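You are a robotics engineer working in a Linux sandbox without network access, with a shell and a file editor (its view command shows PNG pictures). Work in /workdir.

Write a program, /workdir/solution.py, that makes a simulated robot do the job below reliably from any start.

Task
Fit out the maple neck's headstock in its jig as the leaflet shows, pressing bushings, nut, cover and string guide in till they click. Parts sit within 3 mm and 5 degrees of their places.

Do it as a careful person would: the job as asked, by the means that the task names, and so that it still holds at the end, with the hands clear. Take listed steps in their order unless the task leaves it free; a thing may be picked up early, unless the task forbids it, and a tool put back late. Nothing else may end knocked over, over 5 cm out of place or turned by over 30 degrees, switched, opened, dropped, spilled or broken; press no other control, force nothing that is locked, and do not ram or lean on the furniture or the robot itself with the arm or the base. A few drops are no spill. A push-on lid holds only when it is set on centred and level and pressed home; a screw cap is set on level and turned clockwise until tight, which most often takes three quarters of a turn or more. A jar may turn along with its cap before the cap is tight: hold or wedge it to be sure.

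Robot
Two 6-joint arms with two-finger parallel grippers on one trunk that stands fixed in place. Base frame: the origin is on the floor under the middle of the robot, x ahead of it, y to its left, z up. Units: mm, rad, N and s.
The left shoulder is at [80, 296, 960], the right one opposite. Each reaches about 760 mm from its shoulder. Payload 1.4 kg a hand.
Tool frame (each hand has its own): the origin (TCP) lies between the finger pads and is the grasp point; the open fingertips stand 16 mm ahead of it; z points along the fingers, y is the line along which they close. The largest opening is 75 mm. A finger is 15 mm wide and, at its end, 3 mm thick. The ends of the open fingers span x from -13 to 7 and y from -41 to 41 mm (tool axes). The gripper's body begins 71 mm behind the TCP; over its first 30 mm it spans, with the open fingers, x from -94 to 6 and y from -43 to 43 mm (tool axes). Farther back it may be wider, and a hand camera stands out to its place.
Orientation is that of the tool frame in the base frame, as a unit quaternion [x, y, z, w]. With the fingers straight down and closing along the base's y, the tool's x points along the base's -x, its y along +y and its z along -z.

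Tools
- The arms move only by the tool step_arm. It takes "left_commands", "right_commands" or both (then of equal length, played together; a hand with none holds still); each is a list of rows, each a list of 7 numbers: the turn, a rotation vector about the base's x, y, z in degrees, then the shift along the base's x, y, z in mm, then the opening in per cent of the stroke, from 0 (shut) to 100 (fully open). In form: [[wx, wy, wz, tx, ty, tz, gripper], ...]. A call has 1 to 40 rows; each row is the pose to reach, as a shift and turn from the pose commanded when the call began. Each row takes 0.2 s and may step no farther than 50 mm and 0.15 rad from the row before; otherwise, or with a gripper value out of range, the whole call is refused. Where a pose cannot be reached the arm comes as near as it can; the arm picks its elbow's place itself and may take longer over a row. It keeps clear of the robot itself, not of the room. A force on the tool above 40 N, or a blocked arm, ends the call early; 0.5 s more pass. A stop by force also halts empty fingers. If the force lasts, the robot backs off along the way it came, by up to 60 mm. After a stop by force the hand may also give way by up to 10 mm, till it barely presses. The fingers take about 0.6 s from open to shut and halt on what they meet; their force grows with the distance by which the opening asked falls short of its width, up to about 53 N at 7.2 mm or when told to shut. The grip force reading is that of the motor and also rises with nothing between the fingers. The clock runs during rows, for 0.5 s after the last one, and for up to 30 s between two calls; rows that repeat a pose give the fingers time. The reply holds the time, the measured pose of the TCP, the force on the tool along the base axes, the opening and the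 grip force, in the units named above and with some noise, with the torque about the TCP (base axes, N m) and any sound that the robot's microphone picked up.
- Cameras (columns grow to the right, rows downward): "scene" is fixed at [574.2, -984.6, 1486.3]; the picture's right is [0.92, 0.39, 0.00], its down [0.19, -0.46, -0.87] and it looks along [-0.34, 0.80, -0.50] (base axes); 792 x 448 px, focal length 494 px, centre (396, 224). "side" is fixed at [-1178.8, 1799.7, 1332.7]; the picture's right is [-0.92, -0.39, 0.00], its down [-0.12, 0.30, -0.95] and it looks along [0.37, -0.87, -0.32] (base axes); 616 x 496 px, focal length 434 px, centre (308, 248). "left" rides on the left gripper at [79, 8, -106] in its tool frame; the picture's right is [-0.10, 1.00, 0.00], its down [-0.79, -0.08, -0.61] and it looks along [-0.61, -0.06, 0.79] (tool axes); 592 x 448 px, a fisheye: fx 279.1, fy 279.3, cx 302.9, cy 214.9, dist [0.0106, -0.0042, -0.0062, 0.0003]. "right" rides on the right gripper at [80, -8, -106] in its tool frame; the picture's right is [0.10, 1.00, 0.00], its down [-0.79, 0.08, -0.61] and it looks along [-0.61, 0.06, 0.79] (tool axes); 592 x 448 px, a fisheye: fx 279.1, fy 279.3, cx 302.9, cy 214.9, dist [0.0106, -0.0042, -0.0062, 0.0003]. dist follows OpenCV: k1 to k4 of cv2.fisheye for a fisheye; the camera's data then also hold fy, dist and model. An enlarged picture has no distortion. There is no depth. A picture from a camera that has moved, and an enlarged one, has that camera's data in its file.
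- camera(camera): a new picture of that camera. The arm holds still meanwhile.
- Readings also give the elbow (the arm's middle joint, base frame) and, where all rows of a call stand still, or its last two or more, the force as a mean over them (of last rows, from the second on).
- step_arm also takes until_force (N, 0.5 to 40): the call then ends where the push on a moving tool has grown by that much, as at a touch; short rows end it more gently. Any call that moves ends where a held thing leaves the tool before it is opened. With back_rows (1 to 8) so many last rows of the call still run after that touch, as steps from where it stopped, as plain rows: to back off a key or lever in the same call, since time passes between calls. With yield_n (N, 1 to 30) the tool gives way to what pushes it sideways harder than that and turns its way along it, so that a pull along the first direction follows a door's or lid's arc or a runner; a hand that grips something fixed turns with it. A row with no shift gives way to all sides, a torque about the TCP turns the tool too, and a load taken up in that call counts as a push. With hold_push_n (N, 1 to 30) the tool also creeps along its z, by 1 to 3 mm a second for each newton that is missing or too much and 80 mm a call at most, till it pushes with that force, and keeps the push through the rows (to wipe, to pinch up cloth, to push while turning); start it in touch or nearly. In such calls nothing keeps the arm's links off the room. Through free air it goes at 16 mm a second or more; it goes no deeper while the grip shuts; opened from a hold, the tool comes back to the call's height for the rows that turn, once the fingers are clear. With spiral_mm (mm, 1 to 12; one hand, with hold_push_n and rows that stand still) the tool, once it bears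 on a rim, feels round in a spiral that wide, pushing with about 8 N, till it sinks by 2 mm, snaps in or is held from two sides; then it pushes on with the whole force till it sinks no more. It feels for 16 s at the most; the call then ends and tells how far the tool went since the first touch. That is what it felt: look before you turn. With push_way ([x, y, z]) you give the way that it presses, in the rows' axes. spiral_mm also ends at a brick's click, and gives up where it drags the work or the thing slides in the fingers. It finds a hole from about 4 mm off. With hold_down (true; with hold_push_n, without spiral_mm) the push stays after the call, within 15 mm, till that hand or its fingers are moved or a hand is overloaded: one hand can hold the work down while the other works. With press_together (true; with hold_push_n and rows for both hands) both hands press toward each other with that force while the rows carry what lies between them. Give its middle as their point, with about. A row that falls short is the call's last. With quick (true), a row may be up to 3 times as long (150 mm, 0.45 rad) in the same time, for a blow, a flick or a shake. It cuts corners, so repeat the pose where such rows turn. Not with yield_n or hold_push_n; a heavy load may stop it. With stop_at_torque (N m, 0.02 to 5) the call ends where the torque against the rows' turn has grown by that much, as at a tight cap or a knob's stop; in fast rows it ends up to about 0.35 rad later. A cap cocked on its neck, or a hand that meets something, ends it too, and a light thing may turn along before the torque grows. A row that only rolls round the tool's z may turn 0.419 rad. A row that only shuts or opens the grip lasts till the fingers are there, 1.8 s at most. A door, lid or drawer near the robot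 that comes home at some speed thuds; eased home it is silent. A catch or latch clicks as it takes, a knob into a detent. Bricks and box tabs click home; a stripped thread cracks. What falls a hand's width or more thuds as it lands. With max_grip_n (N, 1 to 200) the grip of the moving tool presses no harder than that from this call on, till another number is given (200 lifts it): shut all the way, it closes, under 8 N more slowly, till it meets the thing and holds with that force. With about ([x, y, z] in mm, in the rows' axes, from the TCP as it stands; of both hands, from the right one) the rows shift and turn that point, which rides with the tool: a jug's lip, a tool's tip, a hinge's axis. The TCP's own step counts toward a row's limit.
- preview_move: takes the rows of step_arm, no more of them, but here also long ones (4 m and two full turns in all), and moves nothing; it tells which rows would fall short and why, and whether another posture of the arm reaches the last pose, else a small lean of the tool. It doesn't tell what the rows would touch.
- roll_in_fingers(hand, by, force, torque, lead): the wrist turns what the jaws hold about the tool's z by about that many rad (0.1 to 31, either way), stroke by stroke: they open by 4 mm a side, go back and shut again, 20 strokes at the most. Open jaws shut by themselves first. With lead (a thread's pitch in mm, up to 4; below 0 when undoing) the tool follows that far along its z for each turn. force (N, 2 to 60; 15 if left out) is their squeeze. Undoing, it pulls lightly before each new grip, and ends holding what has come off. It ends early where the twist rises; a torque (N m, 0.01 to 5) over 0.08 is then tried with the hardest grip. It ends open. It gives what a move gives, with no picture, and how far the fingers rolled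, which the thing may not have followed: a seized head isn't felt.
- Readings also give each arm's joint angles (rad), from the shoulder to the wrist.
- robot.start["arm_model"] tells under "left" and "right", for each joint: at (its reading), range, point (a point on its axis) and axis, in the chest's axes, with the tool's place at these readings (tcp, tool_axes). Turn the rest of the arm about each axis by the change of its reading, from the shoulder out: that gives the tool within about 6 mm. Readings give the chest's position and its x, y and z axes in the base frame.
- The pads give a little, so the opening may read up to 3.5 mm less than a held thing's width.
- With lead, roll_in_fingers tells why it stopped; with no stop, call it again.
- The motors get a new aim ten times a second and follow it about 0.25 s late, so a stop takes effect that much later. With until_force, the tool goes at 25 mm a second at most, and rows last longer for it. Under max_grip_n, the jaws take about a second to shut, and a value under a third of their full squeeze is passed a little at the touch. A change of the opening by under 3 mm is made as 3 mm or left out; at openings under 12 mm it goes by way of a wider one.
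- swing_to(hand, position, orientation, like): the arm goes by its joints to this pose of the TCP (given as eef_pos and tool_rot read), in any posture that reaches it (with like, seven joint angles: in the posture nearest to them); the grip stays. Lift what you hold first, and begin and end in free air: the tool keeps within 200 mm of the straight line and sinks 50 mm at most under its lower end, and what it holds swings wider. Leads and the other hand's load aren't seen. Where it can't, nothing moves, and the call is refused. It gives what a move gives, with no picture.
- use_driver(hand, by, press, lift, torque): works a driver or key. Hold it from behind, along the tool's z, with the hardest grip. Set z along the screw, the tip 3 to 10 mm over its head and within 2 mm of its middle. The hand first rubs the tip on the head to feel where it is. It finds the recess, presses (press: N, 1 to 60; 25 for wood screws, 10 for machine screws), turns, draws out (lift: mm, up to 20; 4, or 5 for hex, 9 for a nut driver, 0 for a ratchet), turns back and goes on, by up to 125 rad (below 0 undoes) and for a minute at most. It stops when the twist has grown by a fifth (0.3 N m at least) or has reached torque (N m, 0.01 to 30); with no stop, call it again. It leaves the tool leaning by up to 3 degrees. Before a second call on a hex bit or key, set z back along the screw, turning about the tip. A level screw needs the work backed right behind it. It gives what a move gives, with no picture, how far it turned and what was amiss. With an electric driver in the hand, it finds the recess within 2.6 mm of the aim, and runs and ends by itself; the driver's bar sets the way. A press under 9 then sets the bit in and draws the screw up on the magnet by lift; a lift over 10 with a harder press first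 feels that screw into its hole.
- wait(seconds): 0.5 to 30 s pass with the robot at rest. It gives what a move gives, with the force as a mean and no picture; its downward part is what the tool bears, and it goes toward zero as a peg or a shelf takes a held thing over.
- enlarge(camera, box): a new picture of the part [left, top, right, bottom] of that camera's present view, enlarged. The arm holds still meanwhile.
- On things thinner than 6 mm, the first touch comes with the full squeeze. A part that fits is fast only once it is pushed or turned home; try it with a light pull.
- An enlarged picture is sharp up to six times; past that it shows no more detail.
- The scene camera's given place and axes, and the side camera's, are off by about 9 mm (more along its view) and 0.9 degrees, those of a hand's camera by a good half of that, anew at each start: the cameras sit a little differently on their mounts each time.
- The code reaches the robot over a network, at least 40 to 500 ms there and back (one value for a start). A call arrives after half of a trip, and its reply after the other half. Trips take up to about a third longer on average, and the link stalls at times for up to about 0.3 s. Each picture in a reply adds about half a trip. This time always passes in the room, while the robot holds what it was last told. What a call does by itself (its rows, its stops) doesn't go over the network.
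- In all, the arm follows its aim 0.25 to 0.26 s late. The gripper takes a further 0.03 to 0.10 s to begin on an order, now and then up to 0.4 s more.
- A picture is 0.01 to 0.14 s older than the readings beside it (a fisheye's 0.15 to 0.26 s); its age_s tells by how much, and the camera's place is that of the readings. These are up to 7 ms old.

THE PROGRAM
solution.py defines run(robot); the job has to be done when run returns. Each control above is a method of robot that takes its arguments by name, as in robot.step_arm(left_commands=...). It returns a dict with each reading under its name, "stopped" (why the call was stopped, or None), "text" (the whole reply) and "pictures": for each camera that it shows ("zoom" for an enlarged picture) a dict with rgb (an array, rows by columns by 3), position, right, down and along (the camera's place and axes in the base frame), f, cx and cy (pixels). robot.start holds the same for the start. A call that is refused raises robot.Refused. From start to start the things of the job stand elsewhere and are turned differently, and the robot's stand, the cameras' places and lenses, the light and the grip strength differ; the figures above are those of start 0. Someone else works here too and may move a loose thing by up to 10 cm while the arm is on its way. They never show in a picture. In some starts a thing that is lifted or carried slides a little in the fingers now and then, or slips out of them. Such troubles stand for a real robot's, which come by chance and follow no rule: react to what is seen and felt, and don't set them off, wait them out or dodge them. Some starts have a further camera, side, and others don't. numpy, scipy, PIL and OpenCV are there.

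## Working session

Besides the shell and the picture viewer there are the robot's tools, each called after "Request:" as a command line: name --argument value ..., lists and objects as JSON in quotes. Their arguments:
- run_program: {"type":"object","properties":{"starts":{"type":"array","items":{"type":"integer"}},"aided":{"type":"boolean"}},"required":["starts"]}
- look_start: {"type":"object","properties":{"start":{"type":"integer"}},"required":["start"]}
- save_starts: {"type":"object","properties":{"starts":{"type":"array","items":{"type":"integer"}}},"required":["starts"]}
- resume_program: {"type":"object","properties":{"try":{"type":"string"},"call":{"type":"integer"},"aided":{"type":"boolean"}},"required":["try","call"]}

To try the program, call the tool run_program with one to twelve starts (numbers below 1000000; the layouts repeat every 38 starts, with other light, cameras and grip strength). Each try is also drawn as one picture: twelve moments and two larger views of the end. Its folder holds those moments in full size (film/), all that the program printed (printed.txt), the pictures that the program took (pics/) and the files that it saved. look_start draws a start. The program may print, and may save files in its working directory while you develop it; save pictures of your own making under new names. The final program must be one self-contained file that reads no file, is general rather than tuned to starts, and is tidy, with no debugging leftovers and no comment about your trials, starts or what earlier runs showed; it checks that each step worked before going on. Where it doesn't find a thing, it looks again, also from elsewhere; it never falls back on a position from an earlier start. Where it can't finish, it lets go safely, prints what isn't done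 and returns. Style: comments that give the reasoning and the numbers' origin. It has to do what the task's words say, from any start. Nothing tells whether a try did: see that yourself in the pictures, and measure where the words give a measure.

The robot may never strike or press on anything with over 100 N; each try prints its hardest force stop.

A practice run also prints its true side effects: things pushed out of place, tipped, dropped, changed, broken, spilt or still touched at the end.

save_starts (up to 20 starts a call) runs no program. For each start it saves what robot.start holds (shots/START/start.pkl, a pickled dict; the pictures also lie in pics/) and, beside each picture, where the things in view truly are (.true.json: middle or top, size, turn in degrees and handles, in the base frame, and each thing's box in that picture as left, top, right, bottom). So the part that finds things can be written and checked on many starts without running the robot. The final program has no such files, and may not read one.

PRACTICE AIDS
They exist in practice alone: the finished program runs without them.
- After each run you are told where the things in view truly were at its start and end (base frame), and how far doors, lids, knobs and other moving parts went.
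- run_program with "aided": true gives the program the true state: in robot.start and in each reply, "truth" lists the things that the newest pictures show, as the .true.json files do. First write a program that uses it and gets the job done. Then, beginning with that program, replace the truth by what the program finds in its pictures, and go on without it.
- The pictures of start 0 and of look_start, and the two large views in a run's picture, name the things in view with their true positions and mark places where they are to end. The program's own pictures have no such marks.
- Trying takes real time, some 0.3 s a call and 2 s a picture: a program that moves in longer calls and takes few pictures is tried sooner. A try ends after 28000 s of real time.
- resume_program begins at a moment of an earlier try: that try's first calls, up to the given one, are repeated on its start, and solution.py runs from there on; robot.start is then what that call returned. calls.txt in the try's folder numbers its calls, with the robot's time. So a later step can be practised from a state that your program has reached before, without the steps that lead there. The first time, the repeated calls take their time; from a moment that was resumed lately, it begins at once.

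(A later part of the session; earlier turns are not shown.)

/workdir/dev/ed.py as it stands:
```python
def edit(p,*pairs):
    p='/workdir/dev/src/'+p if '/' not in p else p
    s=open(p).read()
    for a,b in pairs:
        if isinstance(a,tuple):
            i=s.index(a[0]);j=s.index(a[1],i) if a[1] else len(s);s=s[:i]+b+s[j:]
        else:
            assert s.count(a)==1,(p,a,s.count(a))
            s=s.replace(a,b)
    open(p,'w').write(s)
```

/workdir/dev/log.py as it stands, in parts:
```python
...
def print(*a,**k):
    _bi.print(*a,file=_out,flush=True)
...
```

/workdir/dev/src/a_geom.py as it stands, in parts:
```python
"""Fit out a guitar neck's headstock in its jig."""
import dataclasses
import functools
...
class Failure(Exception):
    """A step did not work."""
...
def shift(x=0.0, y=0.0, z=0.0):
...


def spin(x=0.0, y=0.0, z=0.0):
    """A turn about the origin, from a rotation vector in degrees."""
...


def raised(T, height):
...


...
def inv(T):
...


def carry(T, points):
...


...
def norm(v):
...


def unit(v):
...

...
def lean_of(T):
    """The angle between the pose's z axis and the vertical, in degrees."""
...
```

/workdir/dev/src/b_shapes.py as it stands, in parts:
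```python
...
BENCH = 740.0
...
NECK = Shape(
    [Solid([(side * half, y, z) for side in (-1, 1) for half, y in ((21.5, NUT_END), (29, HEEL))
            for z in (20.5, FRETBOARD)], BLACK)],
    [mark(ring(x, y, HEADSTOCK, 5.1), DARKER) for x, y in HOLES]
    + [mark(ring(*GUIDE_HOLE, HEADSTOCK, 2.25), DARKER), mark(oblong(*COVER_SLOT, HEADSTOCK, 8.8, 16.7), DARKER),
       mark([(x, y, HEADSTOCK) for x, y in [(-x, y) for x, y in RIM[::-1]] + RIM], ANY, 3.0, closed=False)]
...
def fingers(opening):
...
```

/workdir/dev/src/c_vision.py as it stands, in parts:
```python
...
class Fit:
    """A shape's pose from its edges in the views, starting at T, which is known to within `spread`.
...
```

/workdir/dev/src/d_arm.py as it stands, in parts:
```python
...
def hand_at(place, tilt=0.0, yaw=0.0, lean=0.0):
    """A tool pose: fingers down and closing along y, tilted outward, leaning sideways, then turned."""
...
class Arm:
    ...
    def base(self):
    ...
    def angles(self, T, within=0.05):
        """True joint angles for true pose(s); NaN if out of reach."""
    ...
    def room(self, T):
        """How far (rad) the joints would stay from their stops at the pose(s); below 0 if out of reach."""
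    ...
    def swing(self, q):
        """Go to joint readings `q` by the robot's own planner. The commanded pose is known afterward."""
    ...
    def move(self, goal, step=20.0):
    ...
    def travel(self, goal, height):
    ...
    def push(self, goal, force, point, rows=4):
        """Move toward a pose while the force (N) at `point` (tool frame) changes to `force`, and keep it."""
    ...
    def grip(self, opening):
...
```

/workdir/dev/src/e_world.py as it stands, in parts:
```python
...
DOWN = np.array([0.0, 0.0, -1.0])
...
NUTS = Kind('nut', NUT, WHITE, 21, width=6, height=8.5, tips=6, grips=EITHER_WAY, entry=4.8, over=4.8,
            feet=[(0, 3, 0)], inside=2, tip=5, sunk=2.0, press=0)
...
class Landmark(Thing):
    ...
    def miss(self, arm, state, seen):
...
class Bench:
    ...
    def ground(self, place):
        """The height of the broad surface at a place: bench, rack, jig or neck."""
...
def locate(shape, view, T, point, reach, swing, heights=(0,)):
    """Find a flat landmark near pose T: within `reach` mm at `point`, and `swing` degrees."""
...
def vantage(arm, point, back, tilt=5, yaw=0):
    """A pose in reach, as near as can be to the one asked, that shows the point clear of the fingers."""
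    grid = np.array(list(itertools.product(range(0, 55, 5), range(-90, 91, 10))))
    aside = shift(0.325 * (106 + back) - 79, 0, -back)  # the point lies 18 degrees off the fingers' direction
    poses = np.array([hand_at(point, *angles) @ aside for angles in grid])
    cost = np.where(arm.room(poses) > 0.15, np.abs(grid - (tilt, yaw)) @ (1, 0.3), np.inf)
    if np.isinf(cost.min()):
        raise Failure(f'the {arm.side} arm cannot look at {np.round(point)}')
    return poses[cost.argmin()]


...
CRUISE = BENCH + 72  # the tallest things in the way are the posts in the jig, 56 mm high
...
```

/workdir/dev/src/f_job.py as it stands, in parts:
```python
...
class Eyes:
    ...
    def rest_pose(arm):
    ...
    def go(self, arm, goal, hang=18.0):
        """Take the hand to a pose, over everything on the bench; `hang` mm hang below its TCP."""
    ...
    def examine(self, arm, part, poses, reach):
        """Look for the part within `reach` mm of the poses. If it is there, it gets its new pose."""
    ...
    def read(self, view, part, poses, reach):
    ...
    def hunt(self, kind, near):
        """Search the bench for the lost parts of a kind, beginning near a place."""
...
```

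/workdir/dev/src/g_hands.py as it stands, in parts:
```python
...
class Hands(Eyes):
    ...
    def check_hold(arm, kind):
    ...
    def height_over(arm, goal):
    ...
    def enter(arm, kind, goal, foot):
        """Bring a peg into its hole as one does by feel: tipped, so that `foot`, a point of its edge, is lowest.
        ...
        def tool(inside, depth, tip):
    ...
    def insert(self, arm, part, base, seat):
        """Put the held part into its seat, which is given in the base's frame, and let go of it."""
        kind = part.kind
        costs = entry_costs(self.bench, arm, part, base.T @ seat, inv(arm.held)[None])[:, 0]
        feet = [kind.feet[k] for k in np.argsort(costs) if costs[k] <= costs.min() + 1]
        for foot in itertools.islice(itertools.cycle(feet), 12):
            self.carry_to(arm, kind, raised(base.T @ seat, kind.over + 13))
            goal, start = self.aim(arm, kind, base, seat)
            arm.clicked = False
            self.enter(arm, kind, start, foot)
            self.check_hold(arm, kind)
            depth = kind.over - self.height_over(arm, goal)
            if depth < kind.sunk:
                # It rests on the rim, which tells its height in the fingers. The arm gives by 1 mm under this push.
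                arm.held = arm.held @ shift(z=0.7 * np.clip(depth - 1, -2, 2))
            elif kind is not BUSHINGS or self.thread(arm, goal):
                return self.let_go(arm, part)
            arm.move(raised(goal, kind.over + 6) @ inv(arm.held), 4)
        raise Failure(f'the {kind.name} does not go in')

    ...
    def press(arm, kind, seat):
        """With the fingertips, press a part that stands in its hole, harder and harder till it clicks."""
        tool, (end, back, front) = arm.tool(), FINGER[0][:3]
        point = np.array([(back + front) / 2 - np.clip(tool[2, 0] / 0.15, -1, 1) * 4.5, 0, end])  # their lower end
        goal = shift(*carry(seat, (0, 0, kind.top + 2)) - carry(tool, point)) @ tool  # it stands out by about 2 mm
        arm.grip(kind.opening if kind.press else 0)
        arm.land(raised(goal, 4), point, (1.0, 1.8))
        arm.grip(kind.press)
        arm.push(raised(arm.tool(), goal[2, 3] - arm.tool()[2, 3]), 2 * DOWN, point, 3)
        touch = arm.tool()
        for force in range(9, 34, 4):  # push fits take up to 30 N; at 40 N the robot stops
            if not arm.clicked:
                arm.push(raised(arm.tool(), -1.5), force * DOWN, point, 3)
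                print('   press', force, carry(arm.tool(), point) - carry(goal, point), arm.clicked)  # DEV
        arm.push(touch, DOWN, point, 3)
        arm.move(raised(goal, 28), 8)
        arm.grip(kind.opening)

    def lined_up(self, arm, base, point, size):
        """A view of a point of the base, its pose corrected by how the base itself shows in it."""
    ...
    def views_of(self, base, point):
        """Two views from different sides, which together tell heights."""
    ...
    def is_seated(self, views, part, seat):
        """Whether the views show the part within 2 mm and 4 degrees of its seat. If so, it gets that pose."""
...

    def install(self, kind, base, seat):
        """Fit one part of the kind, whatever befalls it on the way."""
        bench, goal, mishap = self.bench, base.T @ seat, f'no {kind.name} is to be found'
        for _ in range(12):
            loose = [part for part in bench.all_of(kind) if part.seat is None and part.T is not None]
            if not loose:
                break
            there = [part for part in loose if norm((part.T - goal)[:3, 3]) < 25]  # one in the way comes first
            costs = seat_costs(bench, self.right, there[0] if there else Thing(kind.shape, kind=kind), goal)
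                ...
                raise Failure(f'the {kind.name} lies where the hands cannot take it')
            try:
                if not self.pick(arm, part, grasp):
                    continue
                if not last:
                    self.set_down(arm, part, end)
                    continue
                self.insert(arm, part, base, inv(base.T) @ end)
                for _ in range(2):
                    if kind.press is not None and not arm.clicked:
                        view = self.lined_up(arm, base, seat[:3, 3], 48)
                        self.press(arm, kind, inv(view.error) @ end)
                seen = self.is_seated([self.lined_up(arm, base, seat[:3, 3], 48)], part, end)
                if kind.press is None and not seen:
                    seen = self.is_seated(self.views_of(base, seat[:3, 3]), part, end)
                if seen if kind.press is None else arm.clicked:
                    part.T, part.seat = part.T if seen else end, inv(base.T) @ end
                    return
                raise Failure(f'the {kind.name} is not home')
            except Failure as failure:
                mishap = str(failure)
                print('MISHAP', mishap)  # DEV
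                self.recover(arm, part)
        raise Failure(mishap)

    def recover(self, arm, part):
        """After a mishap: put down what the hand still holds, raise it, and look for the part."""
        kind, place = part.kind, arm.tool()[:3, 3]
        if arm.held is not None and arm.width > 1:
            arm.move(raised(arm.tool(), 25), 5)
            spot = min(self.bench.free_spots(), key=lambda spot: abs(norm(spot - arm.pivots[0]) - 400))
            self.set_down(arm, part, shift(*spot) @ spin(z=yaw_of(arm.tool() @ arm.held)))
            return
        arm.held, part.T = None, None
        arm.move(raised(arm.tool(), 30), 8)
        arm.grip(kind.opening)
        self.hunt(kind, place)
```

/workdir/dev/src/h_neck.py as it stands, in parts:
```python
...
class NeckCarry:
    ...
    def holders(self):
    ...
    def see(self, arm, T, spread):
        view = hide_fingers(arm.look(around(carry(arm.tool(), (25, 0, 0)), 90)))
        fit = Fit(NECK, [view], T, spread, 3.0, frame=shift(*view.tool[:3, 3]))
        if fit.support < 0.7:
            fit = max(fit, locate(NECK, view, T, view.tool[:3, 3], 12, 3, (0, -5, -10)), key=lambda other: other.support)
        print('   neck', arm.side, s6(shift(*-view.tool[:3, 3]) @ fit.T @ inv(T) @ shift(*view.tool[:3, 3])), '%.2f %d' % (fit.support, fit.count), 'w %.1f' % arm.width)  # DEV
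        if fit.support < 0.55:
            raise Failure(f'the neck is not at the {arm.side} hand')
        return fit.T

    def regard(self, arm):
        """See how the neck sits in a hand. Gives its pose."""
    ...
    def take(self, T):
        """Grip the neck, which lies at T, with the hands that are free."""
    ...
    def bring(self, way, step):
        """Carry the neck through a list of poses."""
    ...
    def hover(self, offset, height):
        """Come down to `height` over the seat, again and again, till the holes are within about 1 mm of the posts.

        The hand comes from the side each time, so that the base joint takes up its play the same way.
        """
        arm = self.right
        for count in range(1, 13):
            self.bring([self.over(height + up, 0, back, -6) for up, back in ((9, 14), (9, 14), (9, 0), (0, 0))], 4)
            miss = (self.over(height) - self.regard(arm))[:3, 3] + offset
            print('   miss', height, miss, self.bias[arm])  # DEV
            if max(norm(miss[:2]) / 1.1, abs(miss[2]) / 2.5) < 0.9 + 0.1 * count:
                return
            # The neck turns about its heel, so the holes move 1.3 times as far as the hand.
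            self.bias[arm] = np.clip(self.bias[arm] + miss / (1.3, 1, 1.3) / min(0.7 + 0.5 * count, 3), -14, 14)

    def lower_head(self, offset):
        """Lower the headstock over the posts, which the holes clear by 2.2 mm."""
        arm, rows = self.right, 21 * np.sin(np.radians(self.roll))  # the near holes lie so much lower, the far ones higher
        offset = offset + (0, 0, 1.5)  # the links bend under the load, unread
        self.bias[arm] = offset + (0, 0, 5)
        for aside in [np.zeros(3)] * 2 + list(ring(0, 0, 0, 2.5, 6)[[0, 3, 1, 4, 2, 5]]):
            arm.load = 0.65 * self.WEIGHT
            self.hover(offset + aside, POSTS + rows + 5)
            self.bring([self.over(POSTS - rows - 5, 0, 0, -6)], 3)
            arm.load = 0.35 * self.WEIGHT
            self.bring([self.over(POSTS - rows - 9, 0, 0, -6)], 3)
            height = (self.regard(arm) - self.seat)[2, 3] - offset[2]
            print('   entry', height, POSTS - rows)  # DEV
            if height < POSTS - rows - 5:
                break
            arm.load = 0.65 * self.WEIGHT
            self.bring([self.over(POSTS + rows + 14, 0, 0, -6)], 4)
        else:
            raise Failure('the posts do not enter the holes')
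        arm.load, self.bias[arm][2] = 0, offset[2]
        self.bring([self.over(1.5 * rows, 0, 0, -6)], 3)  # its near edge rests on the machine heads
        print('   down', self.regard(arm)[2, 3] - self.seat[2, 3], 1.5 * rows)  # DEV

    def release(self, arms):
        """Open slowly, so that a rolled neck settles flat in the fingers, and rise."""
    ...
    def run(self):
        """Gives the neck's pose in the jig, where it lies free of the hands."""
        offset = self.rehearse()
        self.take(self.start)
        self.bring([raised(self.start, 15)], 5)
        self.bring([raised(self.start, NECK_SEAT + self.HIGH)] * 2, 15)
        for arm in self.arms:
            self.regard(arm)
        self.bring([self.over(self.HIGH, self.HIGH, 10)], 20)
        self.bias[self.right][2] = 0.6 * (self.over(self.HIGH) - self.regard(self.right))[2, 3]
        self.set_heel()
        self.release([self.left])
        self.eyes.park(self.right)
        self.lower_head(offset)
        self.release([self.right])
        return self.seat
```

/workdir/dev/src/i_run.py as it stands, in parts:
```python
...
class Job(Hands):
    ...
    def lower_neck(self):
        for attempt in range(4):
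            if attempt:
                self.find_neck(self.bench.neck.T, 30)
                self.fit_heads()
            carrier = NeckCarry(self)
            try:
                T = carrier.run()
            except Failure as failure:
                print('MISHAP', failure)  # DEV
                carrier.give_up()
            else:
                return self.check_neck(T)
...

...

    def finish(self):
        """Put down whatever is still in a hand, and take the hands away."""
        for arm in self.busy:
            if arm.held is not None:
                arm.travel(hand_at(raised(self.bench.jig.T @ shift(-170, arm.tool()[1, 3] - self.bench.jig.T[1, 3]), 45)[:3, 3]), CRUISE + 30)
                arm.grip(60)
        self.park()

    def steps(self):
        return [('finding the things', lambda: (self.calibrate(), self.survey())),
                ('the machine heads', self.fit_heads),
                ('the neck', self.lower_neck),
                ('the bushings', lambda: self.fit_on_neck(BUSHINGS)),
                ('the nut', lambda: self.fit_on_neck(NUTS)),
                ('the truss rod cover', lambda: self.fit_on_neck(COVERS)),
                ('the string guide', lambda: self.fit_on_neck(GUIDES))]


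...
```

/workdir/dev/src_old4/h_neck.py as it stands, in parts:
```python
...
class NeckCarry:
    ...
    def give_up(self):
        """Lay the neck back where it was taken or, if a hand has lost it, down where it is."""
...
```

```bash
cd /workdir; cat > /tmp/e3.py <<'EOF'
exec(open('/workdir/dev/ed.py').read())
edit('h_neck.py',
("for up, back in ((9, 14), (9, 14), (9, 0), (0, 0))], 4)","for up, back in ((11, 0), (11, 14), (11, 14), (11, 0), (0, 0))], 4)"),
("if max(norm(miss[:2]) / 1.1, abs(miss[2]) / 2.5) <","if max(norm(miss[:2]) / 1.1, -miss[2] / 3.5) <"),
("np.clip(self.bias[arm] + miss / (1.3, 1, 1.3) / min","np.clip(self.bias[arm] + miss / (1.3, 1, 2) / min"),
("            # The neck turns about its heel, so the holes move 1.3 times as far as the hand.\n",
 "            # The neck turns about its heel, so the holes move 1.3 times as far as the hand. Heights scatter most.\n"),
("self.bias[arm] = offset + (0, 0, 5)","self.bias[arm] = offset + (0, 3, 0)  # the heel drags in the cradle"),
("""        if fit.support < 0.7:
            fit = max(fit, locate(NECK, view, T, view.tool[:3, 3], 12, 3, (0, -5, -10)), key=lambda other: other.support)
""","""        for pitch in (0, 4, -4, 8, -8, 12, -12):  # it may have slid, or swung down at its other end
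            if fit.support < 0.7:
                guess = shift(*place) @ spin(x=pitch) @ shift(*-place) @ T
                fit = max(fit, locate(NECK, view, guess, place, 12, 3, (0, -5, -10)), key=lambda other: other.support)
"""),
("""        fit = Fit(NECK, [view], T, spread, 3.0, frame=shift(*view.tool[:3, 3]))
""","""        place = view.tool[:3, 3]
        fit = Fit(NECK, [view], T, spread, 3.0, frame=shift(*place))
"""),
("""        self.release([self.right])
        return self.seat
""",'''        self.release([self.right])
        return self.seat

    def retreat(self):
        """After a mishap: lay the neck back where it was taken."""
        for arm in self.holders():
            if arm.width < 30:
                self.release([arm])
        if not self.holders():
            return
        T = self.regard(self.holders()[0])
        if abs(T[2, 3] - BENCH) > 3 or lean_of(T) > 1:
            self.take(T)
            top = self.seat[2, 3] + self.HIGH
            self.bias = {arm: np.zeros(3) for arm in self.arms}
            self.bring([raised(T, max(top - T[2, 3], 20))] * 2, 4)
            self.bring([raised(self.start, top - BENCH)] * 2 + [raised(self.start, 12)], 15)
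            for arm in self.arms:
                arm.load = 0
            self.bring([self.start], 3)
        self.release(self.holders())
'''),
)
edit('e_world.py',
(("    grid = np.array(list(itertools.product(range(0, 55, 5), range(-90, 91, 10))))","    if np.isinf(cost.min()):\n        raise Failure(f'the {arm.side} arm cannot look"),
"""    grid = np.array(list(itertools.product(range(0, 55, 5), range(-90, 91, 10), (0, 50, 100))))
    aside = shift(0.325 * (106 + back) - 79, 0, -back)  # the point lies 18 degrees off the fingers' direction
    inward = unit((arm.pivots[0] - point) * (1, 1, 0))
    poses = np.array([hand_at(point + short * inward, *angles) @ aside for *angles, short in grid])
    cost = np.where(arm.room(poses) > 0.15, np.abs(grid - (tilt, yaw, 0)) @ (1, 0.3, 1), np.inf)
"""))
edit('g_hands.py',
("""        for foot in itertools.islice(itertools.cycle(feet), 12):
""","""        bias = 0.0
        for foot in itertools.islice(itertools.cycle(feet), 12):
"""),
("""            self.enter(arm, kind, start, foot)
            self.check_hold(arm, kind)
            depth = kind.over - self.height_over(arm, goal)
            if depth < kind.sunk:
                # It rests on the rim, which tells its height in the fingers. The arm gives by 1 mm under this push.
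                arm.held = arm.held @ shift(z=0.7 * np.clip(depth - 1, -2, 2))
""","""            self.enter(arm, kind, start @ shift(bias), foot)
            self.check_hold(arm, kind)
            aside, _, height = (inv(goal) @ arm.tool() @ arm.held)[:3, 3]
            if kind.over - height < kind.sunk:
                # It rests on the rim, which tells its height in the fingers. The arm gives by 1 mm under this push.
                arm.held = arm.held @ shift(z=0.7 * np.clip(kind.over - height - 1, -2, 2))
            elif kind is NUTS and abs(aside) > 1.3:  # its slot is open at both ends
                bias = np.clip(bias - aside / 2, -3, 3)
"""),
(("        for force in range(9, 34, 4):","        arm.push(touch, DOWN"),
"""        for force in range(9, 34, 4):  # push fits take up to 30 N; at 40 N the robot stops
            off = carry(arm.tool(), point) - carry(goal, point)
            if arm.clicked or norm(off[:2]) > 5.5 or -off[2] > 5 + force / 4:  # farther, the tips have slid off
                break
            arm.push(raised(arm.tool(), -1.5), force * DOWN, point, 3)
            print('   press', force, carry(arm.tool(), point) - carry(goal, point), arm.clicked)  # DEV
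"""),
(("                for _ in range(2):\n                    if kind.press","            except Failure as failure:\n                mishap"),
"""                self.make_fast(arm, part, base, end)
                part.seat = inv(base.T) @ end
                return
"""),
("""    def install(self, kind, base, seat):""",'''    def make_fast(self, arm, part, base, seat):
        """Press a part that stands in its seat home, if it is of that kind, and check that it is there."""
        kind, point = part.kind, (inv(base.T) @ seat)[:3, 3]
        for _ in range(3):
            if kind.press is not None and not arm.clicked:
                view = self.lined_up(arm, base, point, 48)
                if kind is NUTS and self.read(view, part, [raised(seat, 2)], 8) and abs((part.T - seat)[0, 3]) > 2.2:
                    raise Failure('the nut stands out at one side')
                self.press(arm, kind, inv(view.error) @ seat)
        part.T = seat
        seen = self.is_seated([self.lined_up(arm, base, point, 48)], part, seat)
        if not (arm.clicked if kind.press is not None else seen or self.is_seated(self.views_of(base, point), part, seat)):
            raise Failure(f'the {kind.name} is not home')

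    def install(self, kind, base, seat):'''),
("self.recover(arm, part)\n        raise","self.recover(arm, part, goal)\n        raise"),
("def recover(self, arm, part):","def recover(self, arm, part, seat):"),
("""        arm.held, part.T = None, None
        arm.move(raised(arm.tool(), 30), 8)
        arm.grip(kind.opening)
        self.hunt(kind, place)""","""        arm.held, part.T = None, None
        arm.move(raised(arm.tool(), 30), 8)
        arm.grip(kind.opening)
        if norm((place - seat[:3, 3])[:2]) < 60:  # it may well stand in its seat, lower than a loose one
            self.go(arm, vantage(arm, seat[:3, 3], 70))
            self.examine(arm, part, [raised(seat, 0 if kind.press is None else 2) @ spin(z=turn) for turn in (0, 180)[:len(kind.grips) // 2]], 6)
        self.hunt(kind, place)"""),
)
edit('g_hands.py',("[raised(seat, 0 if kind.press is None else 2) @ spin(z=turn) for turn in (0, 180)[:len(kind.grips) // 2]]","[raised(seat, 0 if kind.press is None else 2)]"))
edit('i_run.py',
("carrier.give_up()","carrier.retreat()"),
(("    def finish(self):","    def steps(self):"),'''    def finish(self):
        """Lay down whatever is still in a hand, and take the hands away."""
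        for arm in self.busy:
            with contextlib.suppress(Failure):
                if arm.held is not None:
                    place = arm.tool()[:3, 3]
                    hang = place[2] - (arm.tool() @ arm.held)[2, 3]
                    arm.load = 0
                    arm.move(raised(arm.tool(), min(0, self.bench.ground(place) + max(hang, 18) - place[2])), 4)
                    arm.grip(min(arm.width + 16, 75))
        for arm in self.busy:
            try:
                arm.travel(self.rest_pose(arm), CRUISE + 30)
            except Failure:
                arm.swing(arm.angles(self.rest_pose(arm)))

'''))
edit('a_geom.py',("import dataclasses","import contextlib\nimport dataclasses"))
EOF
python3 /tmp/e3.py; sh dev/mk.sh
```

```text
(no output)
```

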